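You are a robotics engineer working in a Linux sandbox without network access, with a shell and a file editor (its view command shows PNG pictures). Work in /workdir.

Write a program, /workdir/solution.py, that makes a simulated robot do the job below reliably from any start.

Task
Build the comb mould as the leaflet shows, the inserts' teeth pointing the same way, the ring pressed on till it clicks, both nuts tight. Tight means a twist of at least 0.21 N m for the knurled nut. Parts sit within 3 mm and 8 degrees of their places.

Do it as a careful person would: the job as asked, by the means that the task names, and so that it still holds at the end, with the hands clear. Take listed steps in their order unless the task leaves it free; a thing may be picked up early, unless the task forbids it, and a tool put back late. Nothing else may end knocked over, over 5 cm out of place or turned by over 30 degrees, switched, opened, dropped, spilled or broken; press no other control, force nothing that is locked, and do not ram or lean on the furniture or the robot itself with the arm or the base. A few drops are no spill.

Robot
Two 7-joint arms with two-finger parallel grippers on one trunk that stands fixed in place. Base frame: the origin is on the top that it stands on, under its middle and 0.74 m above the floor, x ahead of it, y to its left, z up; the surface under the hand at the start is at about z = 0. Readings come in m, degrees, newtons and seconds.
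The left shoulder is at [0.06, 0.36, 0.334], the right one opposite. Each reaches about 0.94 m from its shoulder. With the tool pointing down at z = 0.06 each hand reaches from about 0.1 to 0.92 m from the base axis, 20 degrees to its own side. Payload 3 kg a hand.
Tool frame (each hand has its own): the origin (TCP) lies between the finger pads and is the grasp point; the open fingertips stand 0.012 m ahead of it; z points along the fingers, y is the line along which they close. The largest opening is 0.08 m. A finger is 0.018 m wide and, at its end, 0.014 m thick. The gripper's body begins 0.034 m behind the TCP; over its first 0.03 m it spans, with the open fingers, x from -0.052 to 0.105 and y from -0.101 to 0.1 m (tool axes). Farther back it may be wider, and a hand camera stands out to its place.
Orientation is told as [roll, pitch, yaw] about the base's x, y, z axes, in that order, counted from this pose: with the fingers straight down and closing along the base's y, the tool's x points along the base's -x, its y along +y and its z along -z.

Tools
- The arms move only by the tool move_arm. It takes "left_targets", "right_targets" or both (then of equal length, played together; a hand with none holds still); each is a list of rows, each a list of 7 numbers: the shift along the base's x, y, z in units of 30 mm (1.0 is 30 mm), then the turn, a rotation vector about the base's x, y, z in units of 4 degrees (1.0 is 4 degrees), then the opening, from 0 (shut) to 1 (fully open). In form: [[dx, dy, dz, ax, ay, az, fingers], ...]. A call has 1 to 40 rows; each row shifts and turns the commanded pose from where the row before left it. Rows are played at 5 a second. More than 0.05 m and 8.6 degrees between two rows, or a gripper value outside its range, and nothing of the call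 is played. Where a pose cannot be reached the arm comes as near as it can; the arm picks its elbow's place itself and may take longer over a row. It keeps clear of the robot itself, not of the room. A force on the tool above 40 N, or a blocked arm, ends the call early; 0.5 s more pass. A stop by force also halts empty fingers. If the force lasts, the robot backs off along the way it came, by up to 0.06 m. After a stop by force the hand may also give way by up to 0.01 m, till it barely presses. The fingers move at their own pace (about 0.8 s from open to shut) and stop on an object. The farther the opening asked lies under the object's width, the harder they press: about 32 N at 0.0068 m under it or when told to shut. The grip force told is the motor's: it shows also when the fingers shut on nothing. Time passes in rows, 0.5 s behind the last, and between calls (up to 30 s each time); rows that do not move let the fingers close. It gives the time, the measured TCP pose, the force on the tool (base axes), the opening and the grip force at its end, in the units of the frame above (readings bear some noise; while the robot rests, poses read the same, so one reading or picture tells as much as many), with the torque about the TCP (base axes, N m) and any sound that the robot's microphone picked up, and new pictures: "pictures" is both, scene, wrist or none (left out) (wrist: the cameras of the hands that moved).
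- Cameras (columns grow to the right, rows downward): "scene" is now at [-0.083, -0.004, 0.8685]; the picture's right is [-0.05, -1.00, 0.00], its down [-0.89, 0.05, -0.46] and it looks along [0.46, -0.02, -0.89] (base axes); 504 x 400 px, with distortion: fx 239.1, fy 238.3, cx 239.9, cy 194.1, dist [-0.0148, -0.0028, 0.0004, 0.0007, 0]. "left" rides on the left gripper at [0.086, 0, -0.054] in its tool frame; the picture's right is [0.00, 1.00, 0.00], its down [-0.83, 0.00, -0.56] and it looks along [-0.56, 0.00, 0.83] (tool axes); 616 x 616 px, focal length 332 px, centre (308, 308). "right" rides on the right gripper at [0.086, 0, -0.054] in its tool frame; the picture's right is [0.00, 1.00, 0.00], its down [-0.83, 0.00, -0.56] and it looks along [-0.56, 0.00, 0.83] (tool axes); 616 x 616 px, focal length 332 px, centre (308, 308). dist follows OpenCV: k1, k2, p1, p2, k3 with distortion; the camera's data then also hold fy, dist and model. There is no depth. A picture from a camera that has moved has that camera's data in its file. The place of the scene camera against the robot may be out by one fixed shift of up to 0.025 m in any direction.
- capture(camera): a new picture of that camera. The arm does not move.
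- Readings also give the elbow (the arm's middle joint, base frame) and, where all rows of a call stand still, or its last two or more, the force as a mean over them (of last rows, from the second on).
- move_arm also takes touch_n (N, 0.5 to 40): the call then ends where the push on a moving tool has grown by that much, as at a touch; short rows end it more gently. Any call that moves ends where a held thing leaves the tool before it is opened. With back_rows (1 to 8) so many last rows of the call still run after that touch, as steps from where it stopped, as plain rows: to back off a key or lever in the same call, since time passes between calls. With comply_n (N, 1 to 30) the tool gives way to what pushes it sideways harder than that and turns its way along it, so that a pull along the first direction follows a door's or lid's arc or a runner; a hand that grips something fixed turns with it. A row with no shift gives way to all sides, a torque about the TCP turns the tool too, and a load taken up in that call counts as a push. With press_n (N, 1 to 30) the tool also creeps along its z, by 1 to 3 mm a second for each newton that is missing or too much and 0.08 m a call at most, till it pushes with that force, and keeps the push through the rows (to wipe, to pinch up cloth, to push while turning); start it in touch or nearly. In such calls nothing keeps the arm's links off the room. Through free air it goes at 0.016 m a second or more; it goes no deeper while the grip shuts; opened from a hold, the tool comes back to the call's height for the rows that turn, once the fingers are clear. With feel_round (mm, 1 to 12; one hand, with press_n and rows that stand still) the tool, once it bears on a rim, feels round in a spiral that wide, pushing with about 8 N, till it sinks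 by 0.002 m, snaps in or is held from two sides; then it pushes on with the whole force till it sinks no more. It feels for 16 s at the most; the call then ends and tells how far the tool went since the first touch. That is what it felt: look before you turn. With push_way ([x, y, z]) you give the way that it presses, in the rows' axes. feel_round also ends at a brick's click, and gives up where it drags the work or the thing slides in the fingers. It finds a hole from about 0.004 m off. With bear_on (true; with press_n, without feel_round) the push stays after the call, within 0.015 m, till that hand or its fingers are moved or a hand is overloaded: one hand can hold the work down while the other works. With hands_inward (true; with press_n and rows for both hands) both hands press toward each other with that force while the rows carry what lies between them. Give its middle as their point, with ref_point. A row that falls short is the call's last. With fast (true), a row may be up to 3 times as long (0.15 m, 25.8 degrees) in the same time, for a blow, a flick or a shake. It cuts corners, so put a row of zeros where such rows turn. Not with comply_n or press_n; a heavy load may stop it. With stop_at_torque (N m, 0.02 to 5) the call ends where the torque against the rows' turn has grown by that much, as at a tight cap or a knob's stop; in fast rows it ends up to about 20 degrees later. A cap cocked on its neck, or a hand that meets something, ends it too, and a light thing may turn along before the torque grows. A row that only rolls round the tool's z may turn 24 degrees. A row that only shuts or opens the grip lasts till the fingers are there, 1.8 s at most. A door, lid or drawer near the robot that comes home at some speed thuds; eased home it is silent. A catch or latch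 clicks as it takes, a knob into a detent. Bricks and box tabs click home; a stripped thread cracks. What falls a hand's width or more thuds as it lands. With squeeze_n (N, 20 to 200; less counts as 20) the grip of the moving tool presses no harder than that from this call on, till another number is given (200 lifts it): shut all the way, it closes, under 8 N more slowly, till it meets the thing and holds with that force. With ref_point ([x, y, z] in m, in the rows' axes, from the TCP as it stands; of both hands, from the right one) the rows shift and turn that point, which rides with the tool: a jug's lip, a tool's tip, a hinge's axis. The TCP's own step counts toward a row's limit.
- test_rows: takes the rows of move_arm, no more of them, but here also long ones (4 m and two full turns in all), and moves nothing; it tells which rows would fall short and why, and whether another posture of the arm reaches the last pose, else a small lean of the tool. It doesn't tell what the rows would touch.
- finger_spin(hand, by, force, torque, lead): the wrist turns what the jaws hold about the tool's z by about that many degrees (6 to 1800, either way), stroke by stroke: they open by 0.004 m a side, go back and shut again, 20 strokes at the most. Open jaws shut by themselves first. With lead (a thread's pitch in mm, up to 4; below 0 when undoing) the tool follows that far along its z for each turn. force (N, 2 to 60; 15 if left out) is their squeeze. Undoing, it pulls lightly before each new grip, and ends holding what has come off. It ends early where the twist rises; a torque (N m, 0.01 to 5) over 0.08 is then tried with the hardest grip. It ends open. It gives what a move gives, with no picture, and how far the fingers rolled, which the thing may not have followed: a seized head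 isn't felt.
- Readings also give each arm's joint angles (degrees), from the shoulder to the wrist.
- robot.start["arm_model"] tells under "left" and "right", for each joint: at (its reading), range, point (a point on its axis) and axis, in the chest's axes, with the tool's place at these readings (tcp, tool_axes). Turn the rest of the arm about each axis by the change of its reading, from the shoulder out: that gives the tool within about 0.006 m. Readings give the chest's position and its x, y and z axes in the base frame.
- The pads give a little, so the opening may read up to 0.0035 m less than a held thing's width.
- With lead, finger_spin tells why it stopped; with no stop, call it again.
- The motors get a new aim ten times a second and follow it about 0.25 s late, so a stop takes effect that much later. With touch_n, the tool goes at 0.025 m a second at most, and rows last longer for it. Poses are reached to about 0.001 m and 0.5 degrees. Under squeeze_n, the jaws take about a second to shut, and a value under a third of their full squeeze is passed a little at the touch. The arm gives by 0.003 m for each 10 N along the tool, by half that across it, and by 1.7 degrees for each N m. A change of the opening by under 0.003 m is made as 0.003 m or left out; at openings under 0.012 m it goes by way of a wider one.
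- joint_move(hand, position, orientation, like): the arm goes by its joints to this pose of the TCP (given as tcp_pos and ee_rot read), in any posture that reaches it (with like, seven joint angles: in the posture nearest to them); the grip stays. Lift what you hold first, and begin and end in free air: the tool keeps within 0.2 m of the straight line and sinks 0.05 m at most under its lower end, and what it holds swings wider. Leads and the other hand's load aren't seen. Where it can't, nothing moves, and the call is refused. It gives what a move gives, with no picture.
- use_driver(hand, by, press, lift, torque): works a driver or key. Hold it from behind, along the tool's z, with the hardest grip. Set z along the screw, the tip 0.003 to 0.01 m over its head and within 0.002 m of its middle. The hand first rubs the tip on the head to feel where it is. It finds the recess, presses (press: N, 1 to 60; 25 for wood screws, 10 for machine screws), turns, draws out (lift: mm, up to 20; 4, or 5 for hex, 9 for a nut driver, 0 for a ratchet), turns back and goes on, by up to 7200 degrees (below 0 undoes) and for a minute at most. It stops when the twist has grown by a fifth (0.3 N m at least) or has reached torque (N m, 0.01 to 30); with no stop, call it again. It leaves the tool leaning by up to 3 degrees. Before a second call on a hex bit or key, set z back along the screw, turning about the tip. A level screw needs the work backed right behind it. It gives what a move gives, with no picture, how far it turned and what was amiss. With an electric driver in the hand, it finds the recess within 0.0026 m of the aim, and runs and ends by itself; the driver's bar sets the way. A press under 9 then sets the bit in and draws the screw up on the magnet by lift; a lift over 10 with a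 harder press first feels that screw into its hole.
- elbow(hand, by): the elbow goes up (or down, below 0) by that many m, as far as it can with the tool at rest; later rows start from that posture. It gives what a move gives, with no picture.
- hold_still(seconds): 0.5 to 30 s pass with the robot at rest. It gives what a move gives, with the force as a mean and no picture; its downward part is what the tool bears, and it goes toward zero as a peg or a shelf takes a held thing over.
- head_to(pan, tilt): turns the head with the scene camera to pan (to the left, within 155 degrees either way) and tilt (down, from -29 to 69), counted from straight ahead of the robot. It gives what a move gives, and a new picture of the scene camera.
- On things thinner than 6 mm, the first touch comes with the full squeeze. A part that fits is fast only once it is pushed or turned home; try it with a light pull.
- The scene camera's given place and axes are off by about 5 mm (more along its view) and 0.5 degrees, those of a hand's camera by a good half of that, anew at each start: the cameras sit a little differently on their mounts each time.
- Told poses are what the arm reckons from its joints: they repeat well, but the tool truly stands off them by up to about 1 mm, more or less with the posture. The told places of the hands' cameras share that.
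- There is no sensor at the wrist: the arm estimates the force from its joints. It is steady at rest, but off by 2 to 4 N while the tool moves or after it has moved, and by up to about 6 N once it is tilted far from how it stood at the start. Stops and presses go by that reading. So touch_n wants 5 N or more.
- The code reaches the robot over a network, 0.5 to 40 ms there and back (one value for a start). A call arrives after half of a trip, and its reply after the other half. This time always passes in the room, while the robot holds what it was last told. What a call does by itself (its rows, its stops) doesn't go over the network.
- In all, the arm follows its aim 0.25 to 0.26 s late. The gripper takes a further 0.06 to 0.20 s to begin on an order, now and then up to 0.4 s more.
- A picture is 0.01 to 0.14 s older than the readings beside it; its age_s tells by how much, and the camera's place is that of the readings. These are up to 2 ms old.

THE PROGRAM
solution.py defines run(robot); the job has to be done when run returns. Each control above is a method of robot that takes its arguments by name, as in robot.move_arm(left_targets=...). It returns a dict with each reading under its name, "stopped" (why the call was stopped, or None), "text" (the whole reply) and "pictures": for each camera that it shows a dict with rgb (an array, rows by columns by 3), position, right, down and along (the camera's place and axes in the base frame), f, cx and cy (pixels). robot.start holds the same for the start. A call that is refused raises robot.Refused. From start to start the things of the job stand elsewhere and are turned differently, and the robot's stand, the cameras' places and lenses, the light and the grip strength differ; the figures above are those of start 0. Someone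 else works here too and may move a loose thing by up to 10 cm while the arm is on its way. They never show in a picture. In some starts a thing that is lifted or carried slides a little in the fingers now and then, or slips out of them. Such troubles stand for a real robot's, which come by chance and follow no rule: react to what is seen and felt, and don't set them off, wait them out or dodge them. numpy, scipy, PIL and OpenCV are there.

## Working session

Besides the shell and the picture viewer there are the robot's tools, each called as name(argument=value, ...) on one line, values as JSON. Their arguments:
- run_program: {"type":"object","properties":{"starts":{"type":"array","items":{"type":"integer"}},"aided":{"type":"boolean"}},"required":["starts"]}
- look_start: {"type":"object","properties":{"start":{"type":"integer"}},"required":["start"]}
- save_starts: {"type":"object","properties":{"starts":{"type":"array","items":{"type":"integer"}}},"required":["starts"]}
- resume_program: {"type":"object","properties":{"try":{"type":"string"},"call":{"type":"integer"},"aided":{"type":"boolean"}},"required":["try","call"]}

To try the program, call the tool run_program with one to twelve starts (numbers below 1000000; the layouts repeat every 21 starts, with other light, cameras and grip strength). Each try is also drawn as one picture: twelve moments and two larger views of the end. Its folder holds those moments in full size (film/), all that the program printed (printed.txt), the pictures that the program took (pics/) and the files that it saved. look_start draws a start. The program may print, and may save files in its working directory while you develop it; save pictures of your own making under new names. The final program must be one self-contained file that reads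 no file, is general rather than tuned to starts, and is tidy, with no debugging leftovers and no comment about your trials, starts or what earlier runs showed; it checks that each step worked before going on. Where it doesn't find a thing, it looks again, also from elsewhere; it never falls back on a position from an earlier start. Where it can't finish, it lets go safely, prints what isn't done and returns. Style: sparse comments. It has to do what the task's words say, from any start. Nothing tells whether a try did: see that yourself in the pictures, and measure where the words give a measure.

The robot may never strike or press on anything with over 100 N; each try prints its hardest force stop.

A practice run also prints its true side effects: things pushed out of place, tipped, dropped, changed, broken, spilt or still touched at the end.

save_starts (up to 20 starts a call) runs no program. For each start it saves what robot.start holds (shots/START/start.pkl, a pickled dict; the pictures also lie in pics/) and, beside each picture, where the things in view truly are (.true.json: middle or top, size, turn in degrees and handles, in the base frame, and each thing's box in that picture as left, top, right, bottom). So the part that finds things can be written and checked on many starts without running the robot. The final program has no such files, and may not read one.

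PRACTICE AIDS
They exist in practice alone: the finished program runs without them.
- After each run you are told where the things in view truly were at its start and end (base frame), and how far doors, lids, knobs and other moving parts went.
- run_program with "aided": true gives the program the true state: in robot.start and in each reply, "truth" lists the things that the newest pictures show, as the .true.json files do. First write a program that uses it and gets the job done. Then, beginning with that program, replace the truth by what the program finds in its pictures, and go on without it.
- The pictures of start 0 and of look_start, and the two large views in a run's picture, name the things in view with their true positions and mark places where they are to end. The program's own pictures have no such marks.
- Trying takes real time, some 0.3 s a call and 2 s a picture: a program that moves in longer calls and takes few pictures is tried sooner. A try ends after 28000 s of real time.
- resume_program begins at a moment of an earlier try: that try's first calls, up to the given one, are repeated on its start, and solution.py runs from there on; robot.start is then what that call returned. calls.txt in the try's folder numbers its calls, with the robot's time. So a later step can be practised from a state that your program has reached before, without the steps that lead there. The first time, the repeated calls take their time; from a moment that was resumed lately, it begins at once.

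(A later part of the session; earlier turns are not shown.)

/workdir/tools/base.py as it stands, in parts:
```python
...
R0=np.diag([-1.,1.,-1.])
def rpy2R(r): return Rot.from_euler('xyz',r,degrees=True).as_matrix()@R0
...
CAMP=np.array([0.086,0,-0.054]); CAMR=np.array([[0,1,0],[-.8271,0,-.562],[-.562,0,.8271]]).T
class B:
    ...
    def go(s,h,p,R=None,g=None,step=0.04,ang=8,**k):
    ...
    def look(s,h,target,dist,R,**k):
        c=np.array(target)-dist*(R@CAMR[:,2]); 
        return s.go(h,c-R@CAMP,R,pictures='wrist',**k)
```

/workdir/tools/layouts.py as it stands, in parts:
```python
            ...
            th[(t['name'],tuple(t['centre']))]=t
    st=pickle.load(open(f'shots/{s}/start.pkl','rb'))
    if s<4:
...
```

View /workdir/v/a.png

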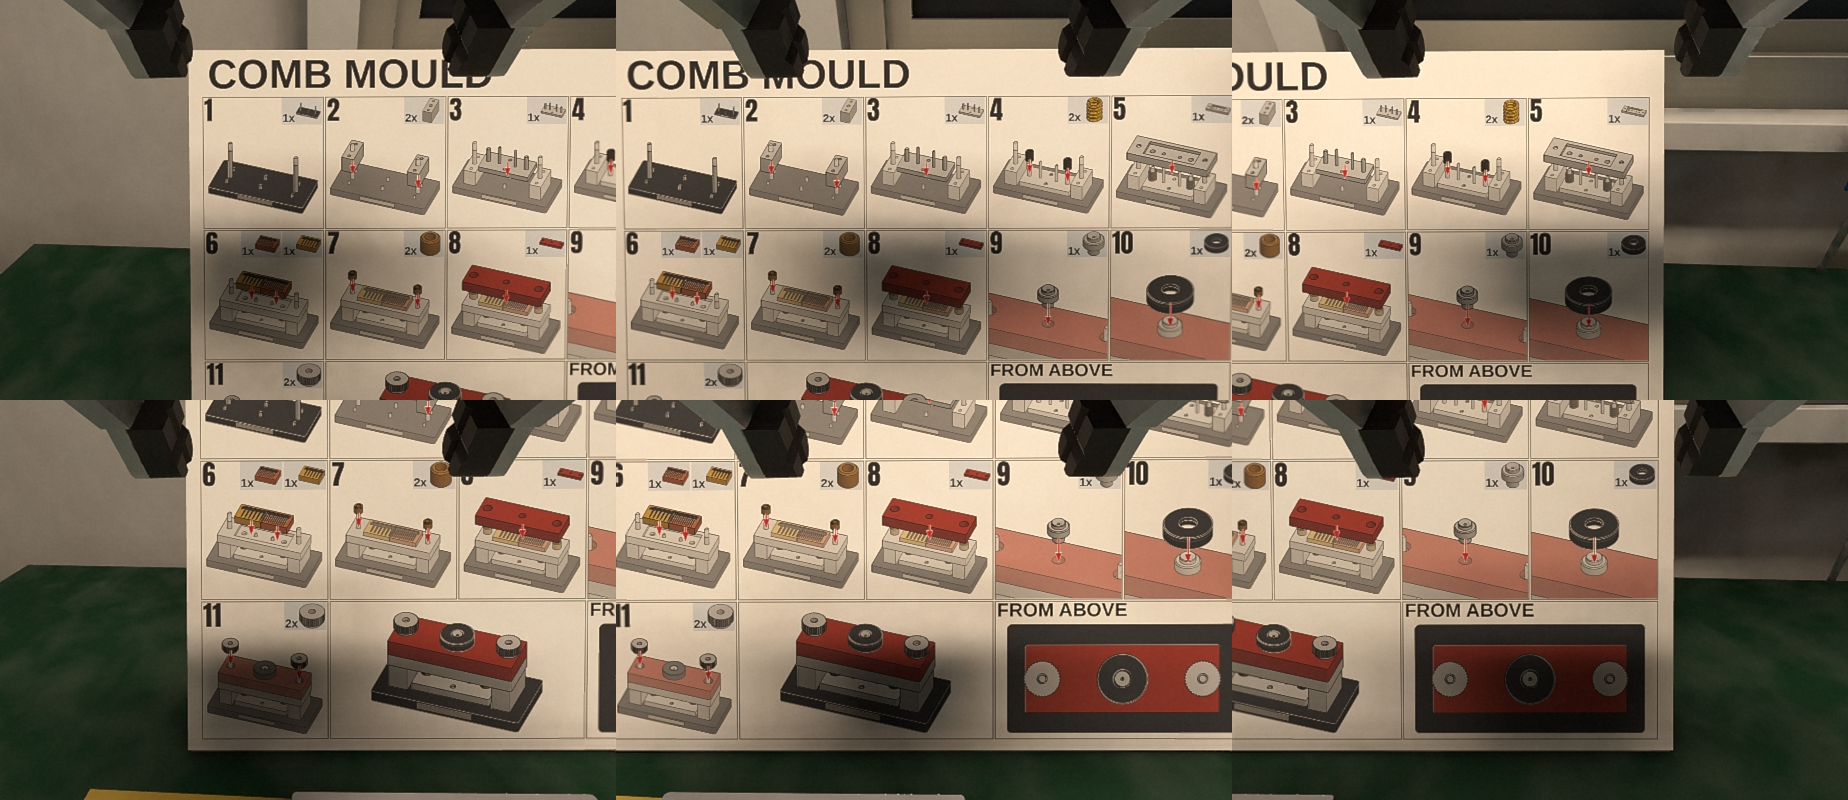

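```bash
cd /workdir; cat tools/base.py > solution.py; cat >> solution.py <<'E'
def run(robot):
    b=B(robot)
    log=[]
    def view(h,name,c,d,rpy):
        R=rpy2R(rpy)
        cam=np.array(c)-d*(R@CAMR[:,2]); p=cam-R@CAMP
        if np.linalg.norm(p[:2]-b.p[h][:2])>0.02:
            b.go(h,[*b.p[h][:2],max(b.p[h][2],0.16)]); b.go(h,[*p[:2],max(p[2],0.16)],R)
        o=b.look(h,c,d,R)
        log.append((name,o['pictures'][h],o['truth'],o[h+'_tcp_pos'],o[h+'_ee_rot']))
    R=rpy2R([0,-28,0])
    L=[t for t in robot.start['truth'] if t['name']=='leaflet']
    print(L)
    for name,c,d in [('brass',[0.346,0.44,0.014],.125),('copper',[0.256,0.312,0.014],.125),('spring',[0.372,0.382,0.015],.135),('cavity',[0.494,0.402,0.016],.14),('spacer',[0.507,0.309,0.032],.125),('ejector',[0.314,0.197,0.02],.15)]:
        view('left',name,c,d,[0,0,0]); view('left',name,c,d,[0,34,0]); 
    view('left','ejector',[0.314,0.197,0.02],.16,[0,0,-120])
    for y in (0,-90,-170): view('left','base',[0.446,0.169,0.04],.19,[0,0,y])
    view('left','base',[0.446,0.169,0.04],.19,[0,34,0])
    b.go('left',[0.4,0.45,0.3],R0)
    for name,c,d in [('guide',[0.407,-0.001,0.01],.125),('ring',[0.485,0.02,0.01],.125),('nut',[0.266,0,0.01],.125),('stand',[0.435,-0.095,0.01],.125),('sprue',[0.437,-0.258,0.012],.125),('top',[0.566,-0.132,0.02],.14)]:
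        view('right',name,c,d,[0,0,0]); view('right',name,c,d,[0,34,0]); 
    view('right','sprue',[0.437,-0.258,0.012],.125,[0,-15,0])
    pickle.dump(log,open('close.pkl','wb'))
E
```

```text
(no output)
```

run_program(starts=[2], aided=true)

```text
start 2: the program ran to its end; ended at 122 s after 91 calls; force stops 0; side effects: none; picture: runs/004_start2/film.png
truly, at the start (base frame, m): mould base middle [0.446, 0.169, 0.049], turned -90.0 degrees; ejector plate middle [0.314, 0.197, 0.024], turned -41.0 degrees; spacer block middle [0.507, 0.309, 0.016], turned 66.0 degrees; return spring middle [0.372, 0.382, 0.011], turned 40.0 degrees; return spring middle [0.565, 0.211, 0.011], turned -44.0 degrees; cavity plate middle [0.494, 0.402, 0.008], turned -9.0 degrees; brass comb insert middle [0.346, 0.44, 0.007], turned -96.0 degrees; copper comb insert middle [0.256, 0.312, 0.007], turned -116.0 degrees; guide bush middle [0.484, -0.058, 0.007], turned -1.0 degrees; guide bush middle [0.407, -0.001, 0.007], turned -64.0 degrees; top plate middle [0.566, -0.132, 0.01], turned 95.0 degrees; sprue bush middle [0.437, -0.258, 0.012], turned 13.0 degrees; locating ring middle [0.485, 0.02, 0.006], turned -104.0 degrees; knurled nut middle [0.266, -0.001, 0.008], turned 113.0 degrees; knurled nut middle [0.322, 0.07, 0.008], turned 107.0 degrees; bush stand middle [0.435, -0.095, 0.007], turned -90.0 degrees
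truly, at the end (base frame, m): mould base middle [0.446, 0.169, 0.049], turned -90.0 degrees; ejector plate middle [0.314, 0.197, 0.024], turned -41.0 degrees; spacer block middle [0.507, 0.309, 0.016], turned 66.0 degrees; return spring middle [0.565, 0.211, 0.011], turned -44.0 degrees; cavity plate middle [0.494, 0.402, 0.008], turned -9.0 degrees; brass comb insert middle [0.346, 0.44, 0.007], turned -96.0 degrees; copper comb insert middle [0.256, 0.312, 0.007], turned -116.0 degrees; guide bush middle [0.407, -0.001, 0.007], turned -64.0 degrees; top plate middle [0.566, -0.132, 0.01], turned 95.0 degrees; sprue bush middle [0.437, -0.258, 0.012], turned 13.0 degrees; locating ring middle [0.485, 0.02, 0.006], turned -104.0 degrees; knurled nut middle [0.266, -0.001, 0.008], turned 113.0 degrees; knurled nut middle [0.322, 0.07, 0.008], turned 107.0 degrees; bush stand middle [0.435, -0.095, 0.007], turned -90.0 degrees; leaflet middle [0.7, 0.22, 0.133], turned -91.0 degrees
[]
!! time_s: 11.1
left_tcp_pos: [0.2976, 0.3408, 0.1597]
left_ee_rot: [0.0, 7.5, -0.1]
left_force: [1.9, -0.2, -1.2]
left_ft_torque: [0.12, 0.25, -0.16]
left_opening: 0.08
left_gripper_force: 0.1
left_joint angles: [-46.5, -64.9, 69.9, 173.8, 62.3, 72.9, -38.5]
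left_elbow: [-0.073, 0.108, 0.4939]
left hand out of reach, approached as far as the arm can: row 4 (row 4: the arm would meet the robot's body; short by 0.004 m and 1.0 degrees)
right_tcp_pos: [0.5431, -0.0583, 0.3519]
right_ee_rot: [0.0, 0.1, 0.0]
right_force: [-2.6, -1.2, 0.0]
right_ft_torque: [0.12, -0.13, 0.07]
right_opening: 0.08
right
!! time_s: 11.8
left_tcp_pos: [0.2978, 0.3406, 0.1601]
left_ee_rot: [-0.1, 7.5, -0.1]
left_force: [1.9, -0.2, -1.3]
left_ft_torque: [0.12, 0.24, -0.16]
left_opening: 0.08
left_gripper_force: 0.0
left_joint angles: [-46.5, -64.7, 69.7, 173.8, 62.1, 72.9, -38.5]
left_elbow: [-0.0721, 0.1082, 0.4952]
left hand out of reach, approached as far as the arm can: row 1 (row 1: the arm would meet the robot's body; short by 0.035 m and 3.0 degrees)
right_tcp_pos: [0.5431, -0.0582, 0.3518]
right_ee_rot: [0.0, 0.1, 0.0]
right_force: [-2.6, -1.1, -0.1]
right_ft_torque: [0.1, -0.13, 0.08]
right_opening: 0.08
ri
```

```bash
cd /workdir; ls runs/*start2; python3 -c "
from PIL import Image
import glob,pickle
L=pickle.load(open(glob.glob('runs/*start2/close.pkl')[0],'rb'))
for n,ks in enumerate([range(0,12),range(17,29)]):
  W=Image.new('RGB',(440*4,440*3))
  for i,k in enumerate(ks):
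    r=200 if L[k][0] in('cavity','top') else 130 if L[k][0] in ('ejector',) else 100 if L[k][0] in('brass','copper','spacer') else 70
    W.paste(Image.fromarray(L[k][1]['rgb']).rotate(180).crop((308-r,308-r,308+r,308+r)).resize((440,440),Image.BICUBIC),(440*(i%4),440*(i//4)))
  W.save(f'v/a{n}.png')
"
```

```text
calls.txt
close.pkl
film
film.png
pics
printed.txt
solution.py
```

View /workdir/v/a0.png

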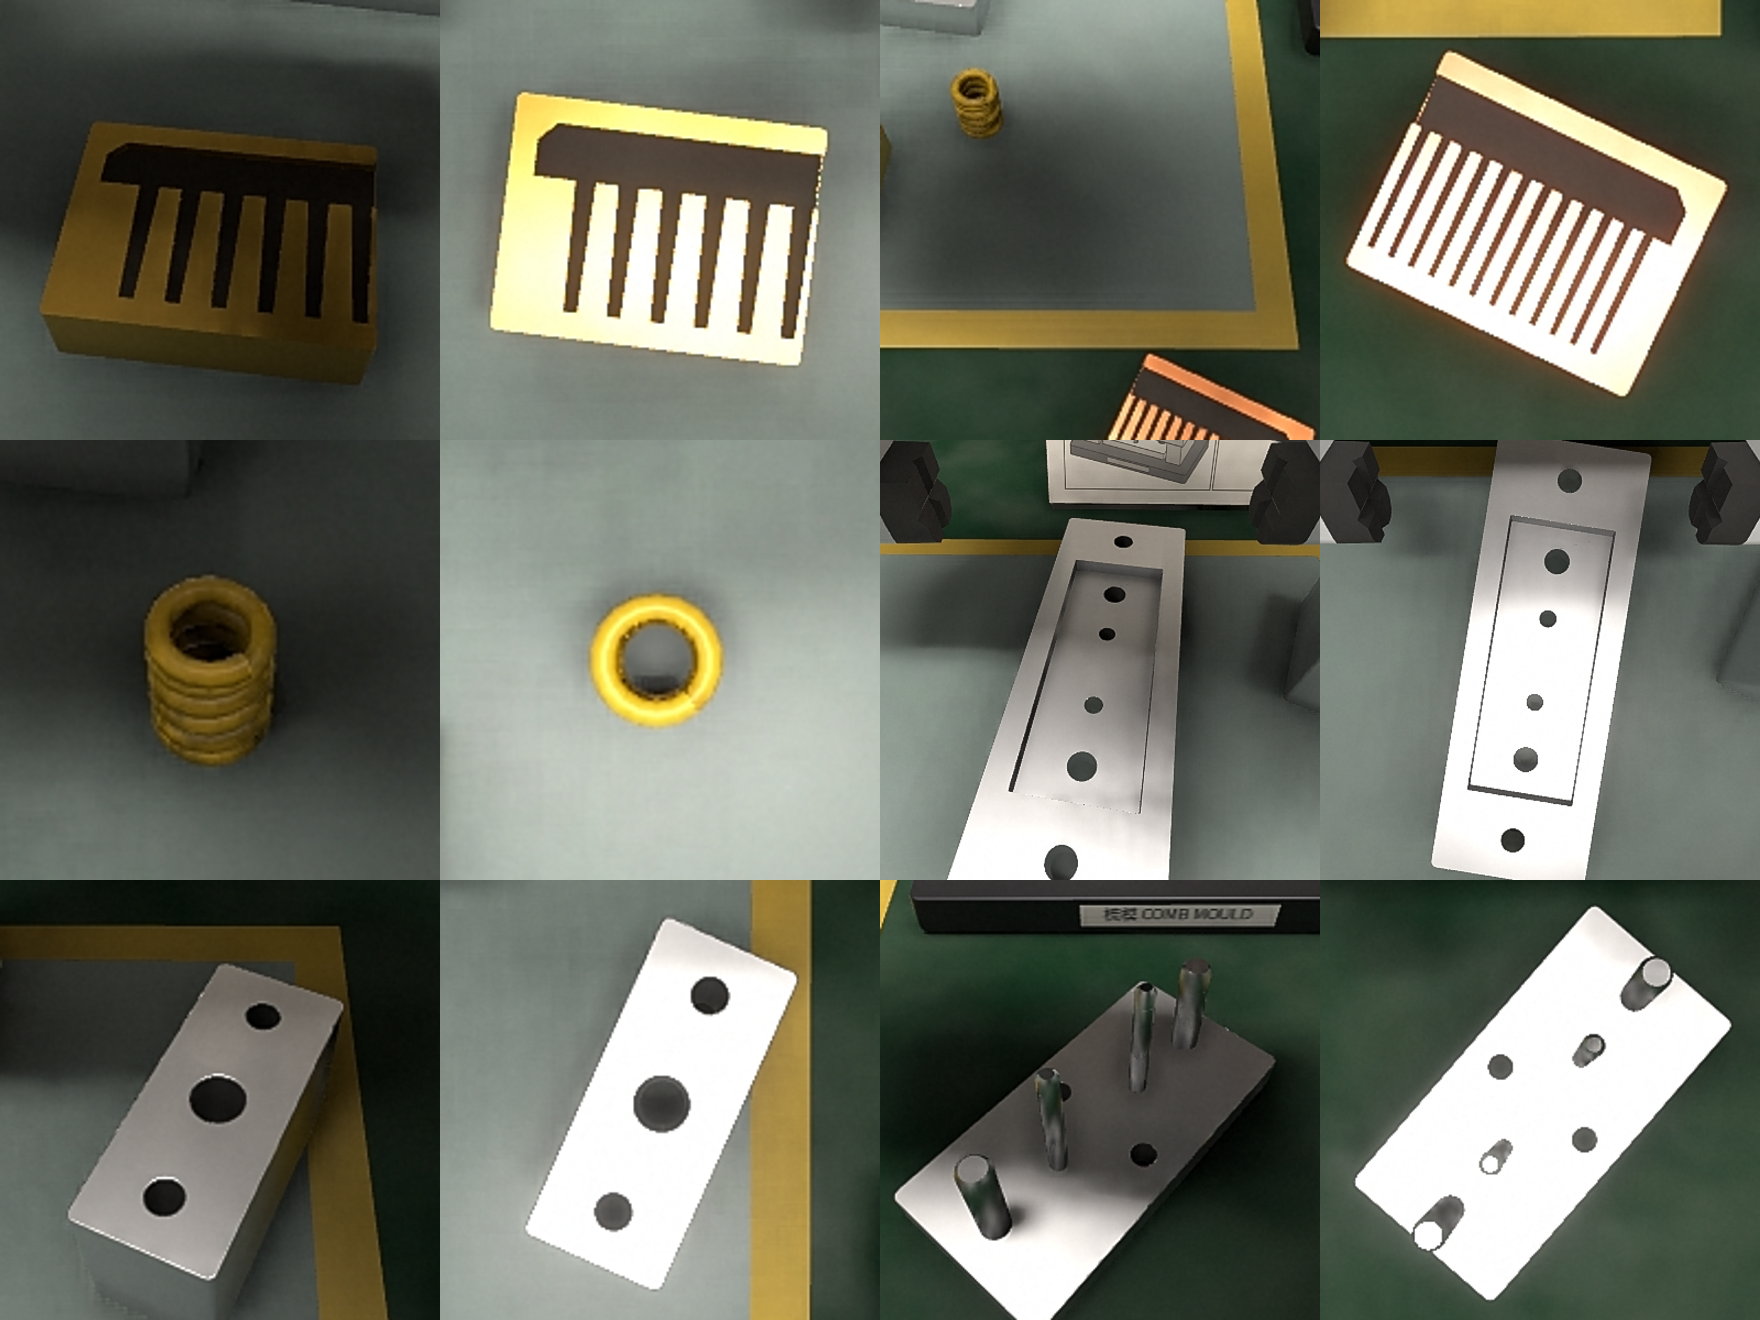

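View /workdir/v/a1.png

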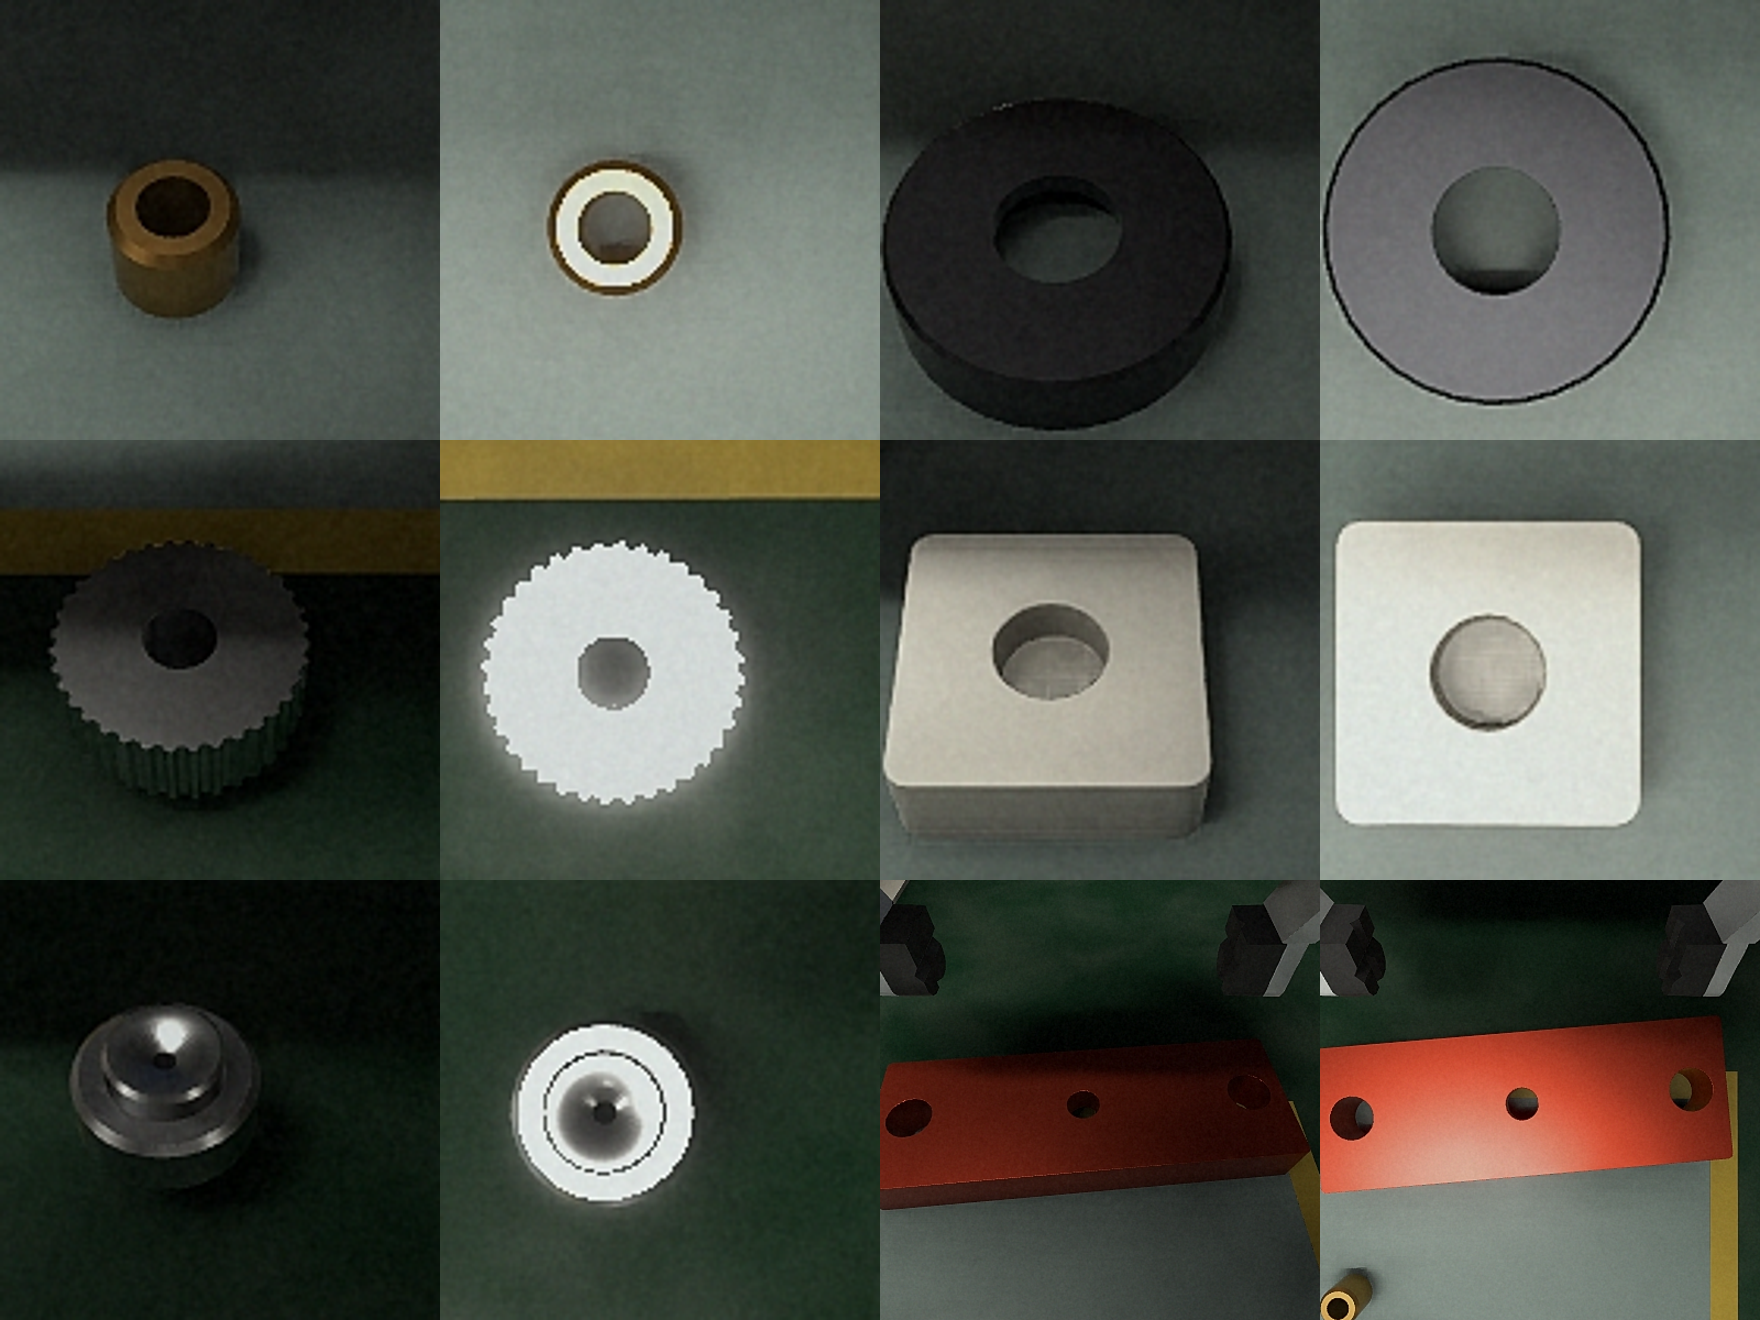

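```bash
cd /workdir; python3 -c "
from PIL import Image
import glob,pickle
L=pickle.load(open(glob.glob('runs/*start2/close.pkl')[0],'rb'))
W=Image.new('RGB',(616*3,616*2))
for i,k in enumerate([12,13,14,15,16,29]):
    r=70 if k==29 else 220
    W.paste(Image.fromarray(L[k][1]['rgb']).rotate(180).crop((308-r,308-r,308+r,308+r)).resize((616,616),Image.BICUBIC).point(lambda v:int(255*(v/255)**0.7)),(616*(i%3),616*(i//3)))
W.save(f'v/a.png')
"
```

```text
(no output)
```

View /workdir/v/a.png

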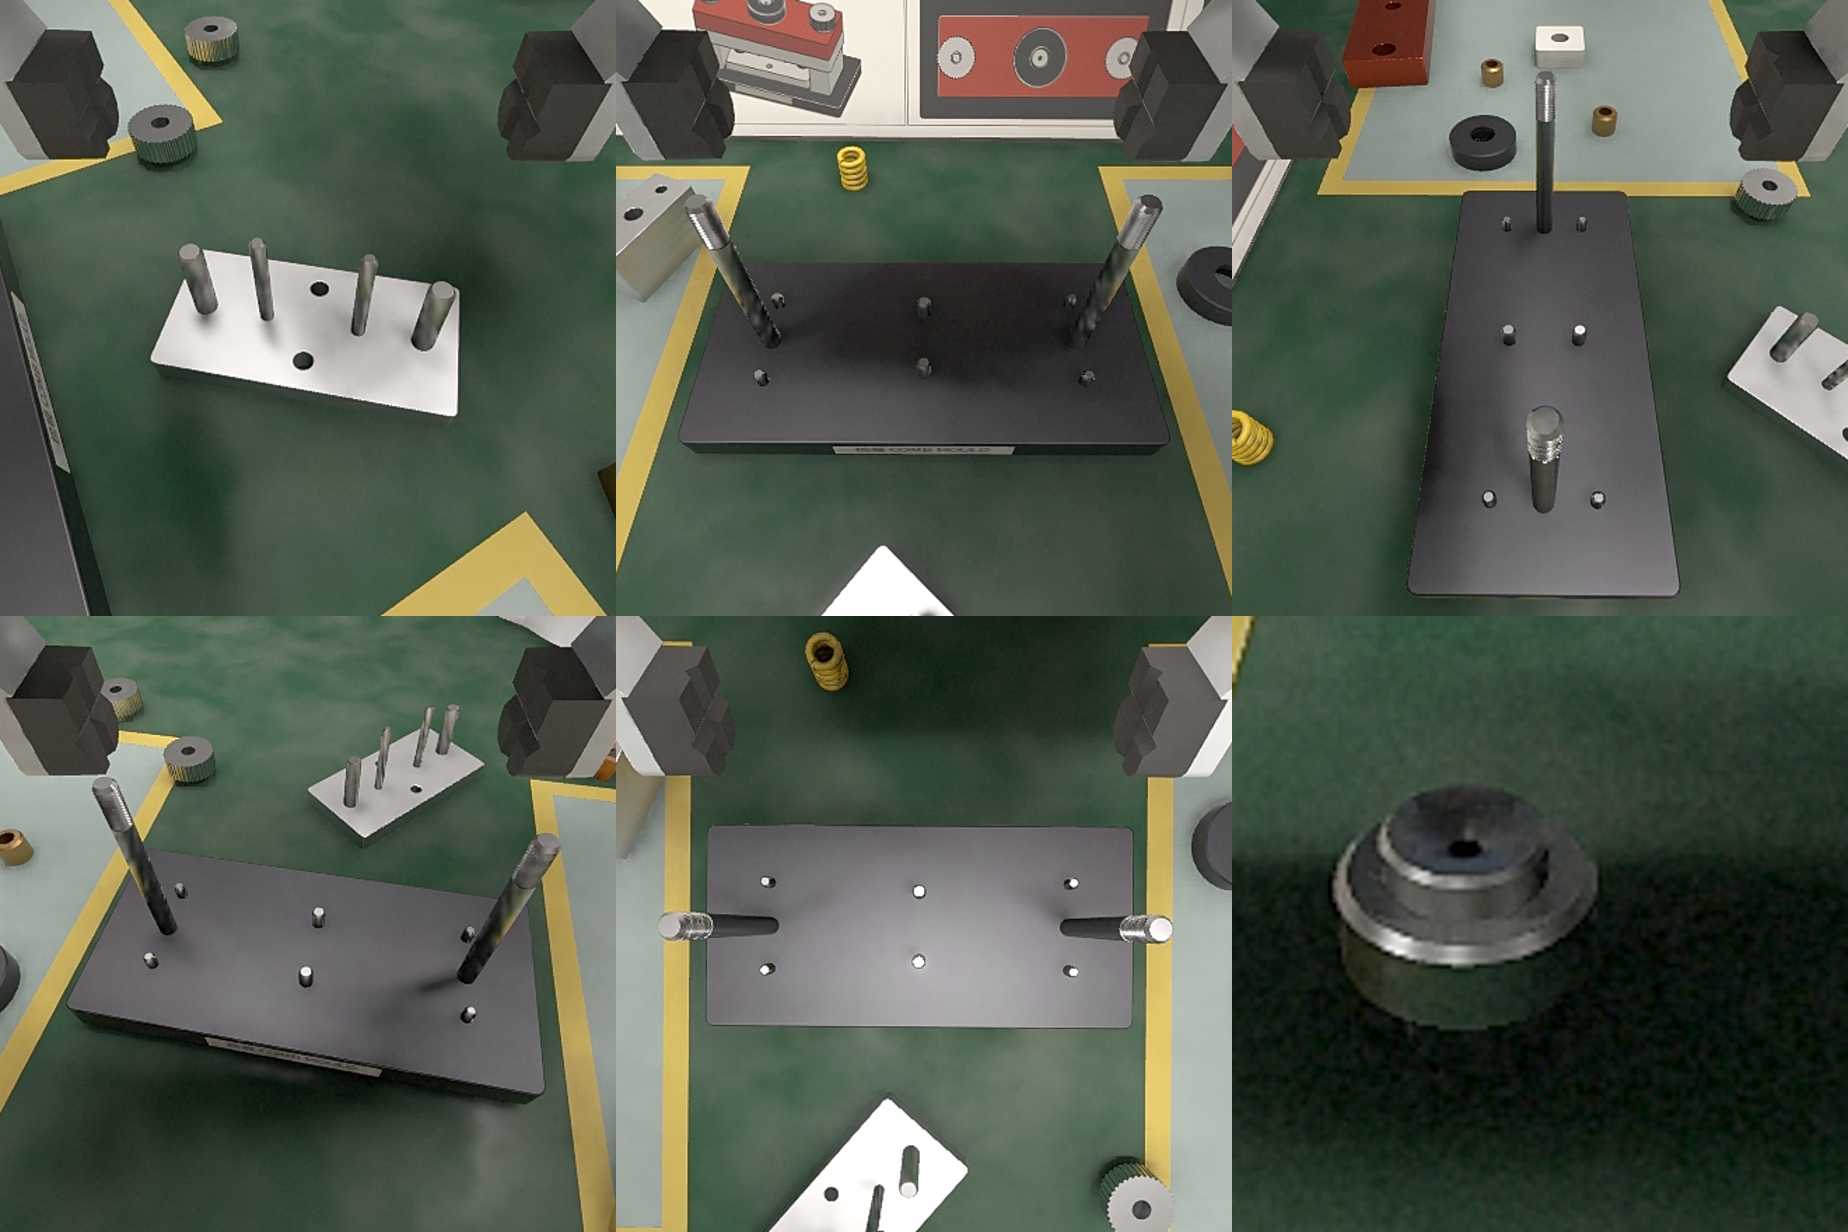

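look_start(start=2)

```text
time_s: 0.0
left_tcp_pos: [0.4754, 0.474, 0.3308]
left_ee_rot: [0.0, 0.1, 0.0]
left_force: [0.0, 0.0, 0.0]
left_ft_torque: [0.0, 0.0, 0.0]
left_opening: 0.08
left_gripper_force: 0.1
left_joint angles: [-15.9, -20.0, 0.5, 140.1, 0.2, 60.0, -15.5]
left_elbow: [0.0309, 0.3509, 0.659]
right_tcp_pos: [0.543, -0.0581, 0.3518]
right_ee_rot: [0.0, 0.1, 0.0]
right_force: [0.0, 0.0, 0.0]
right_ft_torque: [0.0, 0.0, 0.0]
right_opening: 0.08
right_gripper_force: 0.1
right_joint angles: [27.4, 3.0, 4.6, 111.9, -0.2, 65.3, 32.1]
right_elbow: [0.144, -0.3092, 0.645]
chest position: [0.0, -0.0, 0.334]
chest axes: [[1.0, 0.0, 0.0], [0.0, 1.0, 0.0], [0.0, 0.0, 1.0]]
head pan, tilt: [14.5, 59.2]
pictures: runs/005_start2/pics/000_scene.png, runs/005_start2/pics/000_right.png, runs/005_start2/pics/000_left.png
```

```bash
cd /workdir; python3 -c "
from PIL import Image
W=Image.new('RGB',(616*2+504,616))
for i,c in enumerate(['left','right','scene']): W.paste(Image.open(f'runs/005_start2/pics/000_{c}.png'),(616*i,0))
W.save('v/a.png')
"
```

```text
(no output)
```

View /workdir/v/a.png

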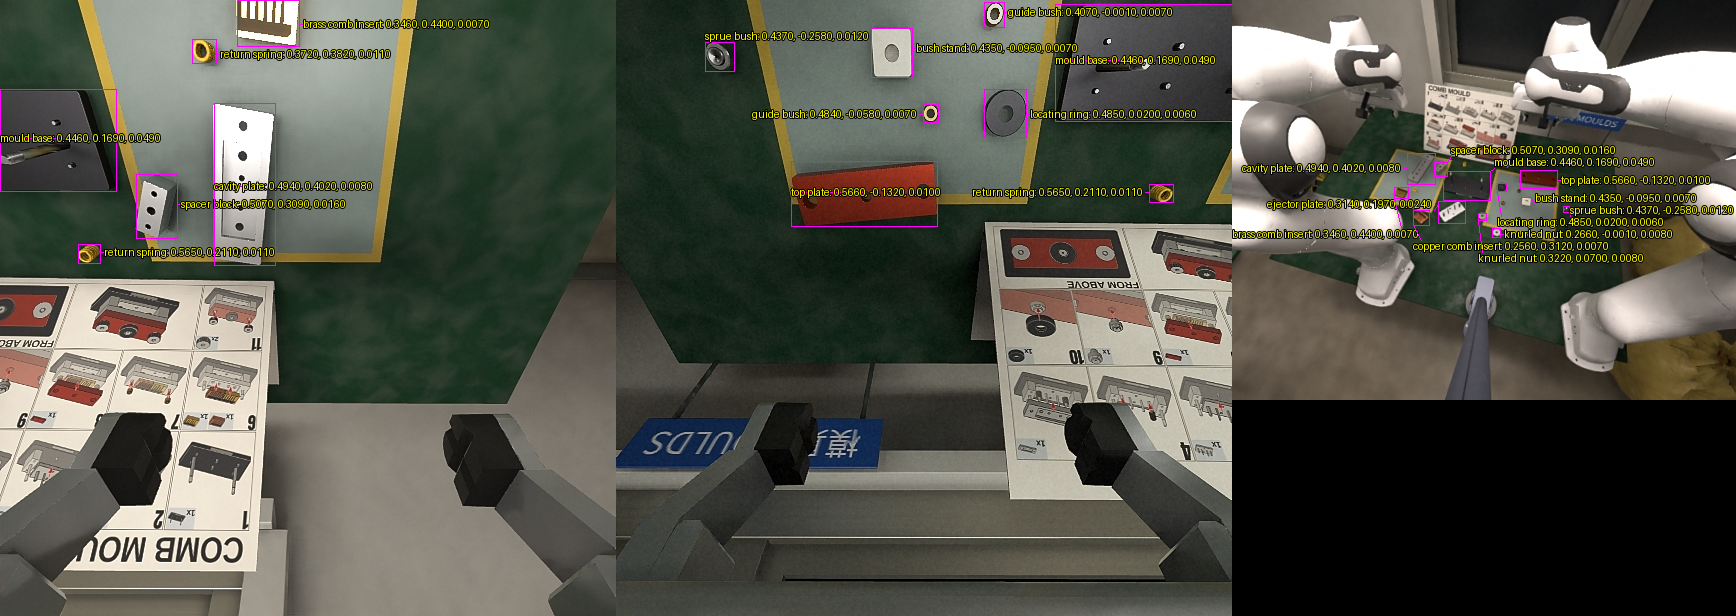

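View /workdir/runs/004_start2/film.png

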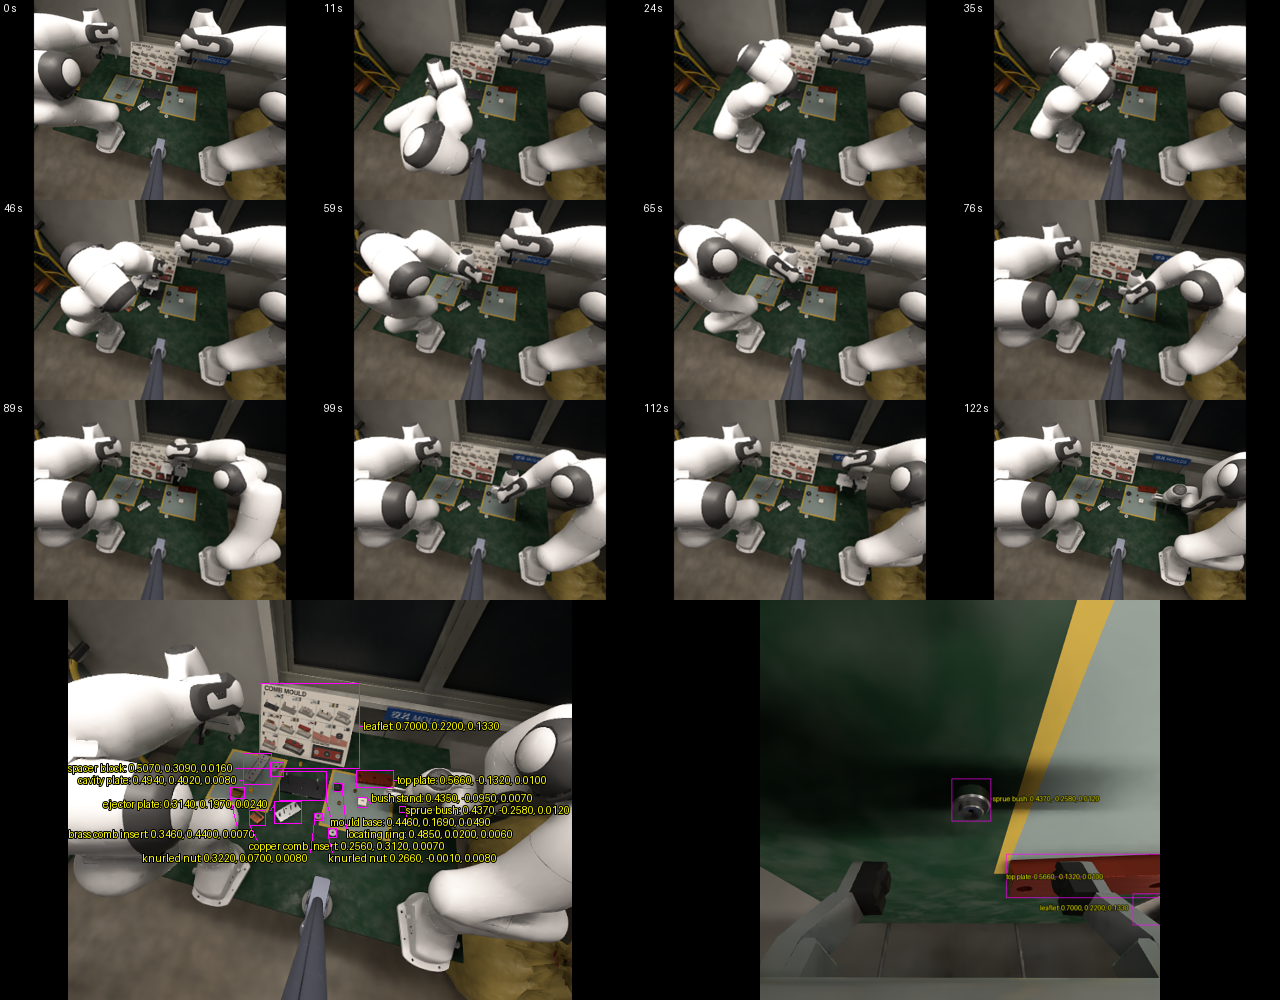

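```bash
cd /workdir; cat > tools/truth.py <<'E'
import json,pickle,numpy as np
def truth(s):
    th={}
    for c in ['scene','left','right']:
        for t in json.load(open(f'/workdir/shots/{s}/pics/000_{c}.true.json'))['things']:
            th[(t['name'],tuple(t['centre']))]=t
    return [th[k] for k in sorted(th)]
E
cat > tools/plot.py <<'E'
import sys; sys.path.insert(0,'tools')
from truth import *
import cv2
for s in (0,21,1,22):
    st=pickle.load(open(f'shots/{s}/start.pkl','rb'))
    print(s,[(t['name'][:6],t['centre'][:2],t['yaw']) for t in truth(s)][:7],st['left_tcp_pos'])
for s in range(0,24,2):
    st=pickle.load(open(f'shots/{s}/start.pkl','rb')); p=st['pictures']
    print(s,p['scene']['position'],p['scene']['f'],p['left']['f'],p['left']['cx'],p['left']['rgb'].shape,p['scene']['rgb'].shape,p['left'].get('dist'),st['arm_model']['left']['point'][0])
S=270
W=np.full((int(S*1.05)*4,int(S*1.3)*6,3),255,np.uint8)
col={'mould':(0,0,0),'eject':(128,128,128),'space':(200,120,0),'retur':(0,200,220),'cavit':(255,0,255),'brass':(0,160,160),'coppe':(0,100,255),'guide':(0,70,140),'top p':(0,0,255),'sprue':(0,160,0),'locat':(80,0,80),'knurl':(255,0,0),'leafl':(180,180,180),'bush ':(150,220,150)}
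for s in range(21):
    ox=int(S*1.3)*(s%6);oy=int(S*1.05)*(s//6)
    P=lambda x,y:(int(ox+(0.75-y)*S),int(oy+(0.98-x)*S))
    cv2.rectangle(W,(ox,oy),(ox+int(S*1.3),oy+int(S*1.05)),(0,0,0),1); cv2.putText(W,str(s),(ox+5,oy+20),0,0.6,(0,0,0))
    for y in(.36,-.36): cv2.circle(W,P(.06,y),int(.09*S),(0,0,0),1)
    cv2.circle(W,P(0,0),3,(0,0,0),-1)
    for t in truth(s):
        a=np.radians(t['yaw']);c,sn=np.cos(a),np.sin(a);L,w=t['size'][:2]
        q=[P(t['centre'][0]+c*u*L/2-sn*v*w/2,t['centre'][1]+sn*u*L/2+c*v*w/2) for u,v in[(1,1),(1,-1),(-1,-1),(-1,1)]]
        cv2.fillPoly(W,[np.array(q)],col[t['name'][:5]])
cv2.imwrite('v/a.png',W)
E
python3 tools/plot.py
```

```text
0 [('brass ', [0.303, -0.28], -52.0), ('bush s', [0.745, 0.035], 0.0), ('cavity', [0.302, 0.121], -180.0), ('copper', [0.143, 0.202], -67.0), ('ejecto', [0.407, -0.223], -178.0), ('guide ', [0.782, -0.06], 174.0), ('knurle', [0.41, -0.114], -156.0)] [0.575, 0.2728, 0.3277]
21 [('brass ', [0.303, -0.28], -52.0), ('bush s', [0.745, 0.035], 0.0), ('cavity', [0.302, 0.121], -180.0), ('copper', [0.143, 0.202], -67.0), ('ejecto', [0.407, -0.223], -178.0), ('guide ', [0.782, -0.06], 174.0), ('knurle', [0.41, -0.114], -156.0)] [0.5166, 0.1552, 0.3282]
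1 [('brass ', [0.506, -0.211], -122.0), ('cavity', [0.315, 0.012], -14.0), ('copper', [0.249, -0.131], 174.0), ('ejecto', [0.197, -0.231], -110.0), ('guide ', [0.477, 0.194], 87.0), ('guide ', [0.635, 0.118], 82.0), ('knurle', [0.712, 0.037], -25.0)] [0.5214, 0.2508, 0.3811]
22 [('brass ', [0.506, -0.211], -122.0), ('cavity', [0.315, 0.012], -14.0), ('copper', [0.249, -0.131], 174.0), ('ejecto', [0.197, -0.231], -110.0), ('guide ', [0.477, 0.194], 87.0), ('guide ', [0.635, 0.118], 82.0), ('knurle', [0.712, 0.037], -25.0)] [0.5774, 0.2046, 0.2919]
0 [-0.083  -0.004   0.8685] 239.1 332.0 308.0 (616, 616, 3) (400, 504, 3) None [0.06, 0.36, 0.0]
2 [-0.0804  0.0206  0.8729] 232.5 332.0 308.0 (616, 616, 3) (400, 504, 3) None [0.06, 0.36, 0.0]
4 [-0.0777 -0.0044  0.8732] 241.3 332.0 308.0 (616, 616, 3) (400, 504, 3) None [0.06, 0.36, 0.0]
6 [-0.0796  0.0105  0.872 ] 249.8 332.0 308.0 (616, 616, 3) (400, 504, 3) None [0.06, 0.36, 0.0]
8 [-0.0785  0.0009  0.8724] 269.3 332.0 308.0 (616, 616, 3) (400, 504, 3) None [0.06, 0.36, 0.0]
10 [-0.0825  0.0125  0.8697] 276.2 332.0 308.0 (616, 616, 3) (400, 504, 3) None [0.06, 0.36, 0.0]
12 [-0.0826  0.0186  0.8707] 220.4 332.0 308.0 (616, 616, 3) (400, 504, 3) None [0.06, 0.36, 0.0]
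14 [-0.0814 -0.0054  0.87  ] 216.6 332.0 308.0 (616, 616, 3) (400, 504, 3) None [0.06, 0.36, 0.0]
16 [-0.0845  0.0106  0.8679] 262.4 332.0 308.0 (616, 616, 3) (400, 504, 3) None [0.06, 0.36, 0.0]
18 [-0.0821 -0.0042  0.8693] 280.1 332.0 308.0 (616, 616, 3) (400, 504, 3) None [0.06, 0.36, 0.0]
20 [-0.0803  0.0053  0.8709] 231.9 332.0 308.0 (616, 616, 3) (400, 504, 3) None [0.06, 0.36, 0.0]
22 [-0.0725  0.0157  0.8797] 261.6 332.0 308.0 (616, 616, 3) (400, 504, 3) None [0.06, 0.36, 0.0]
```

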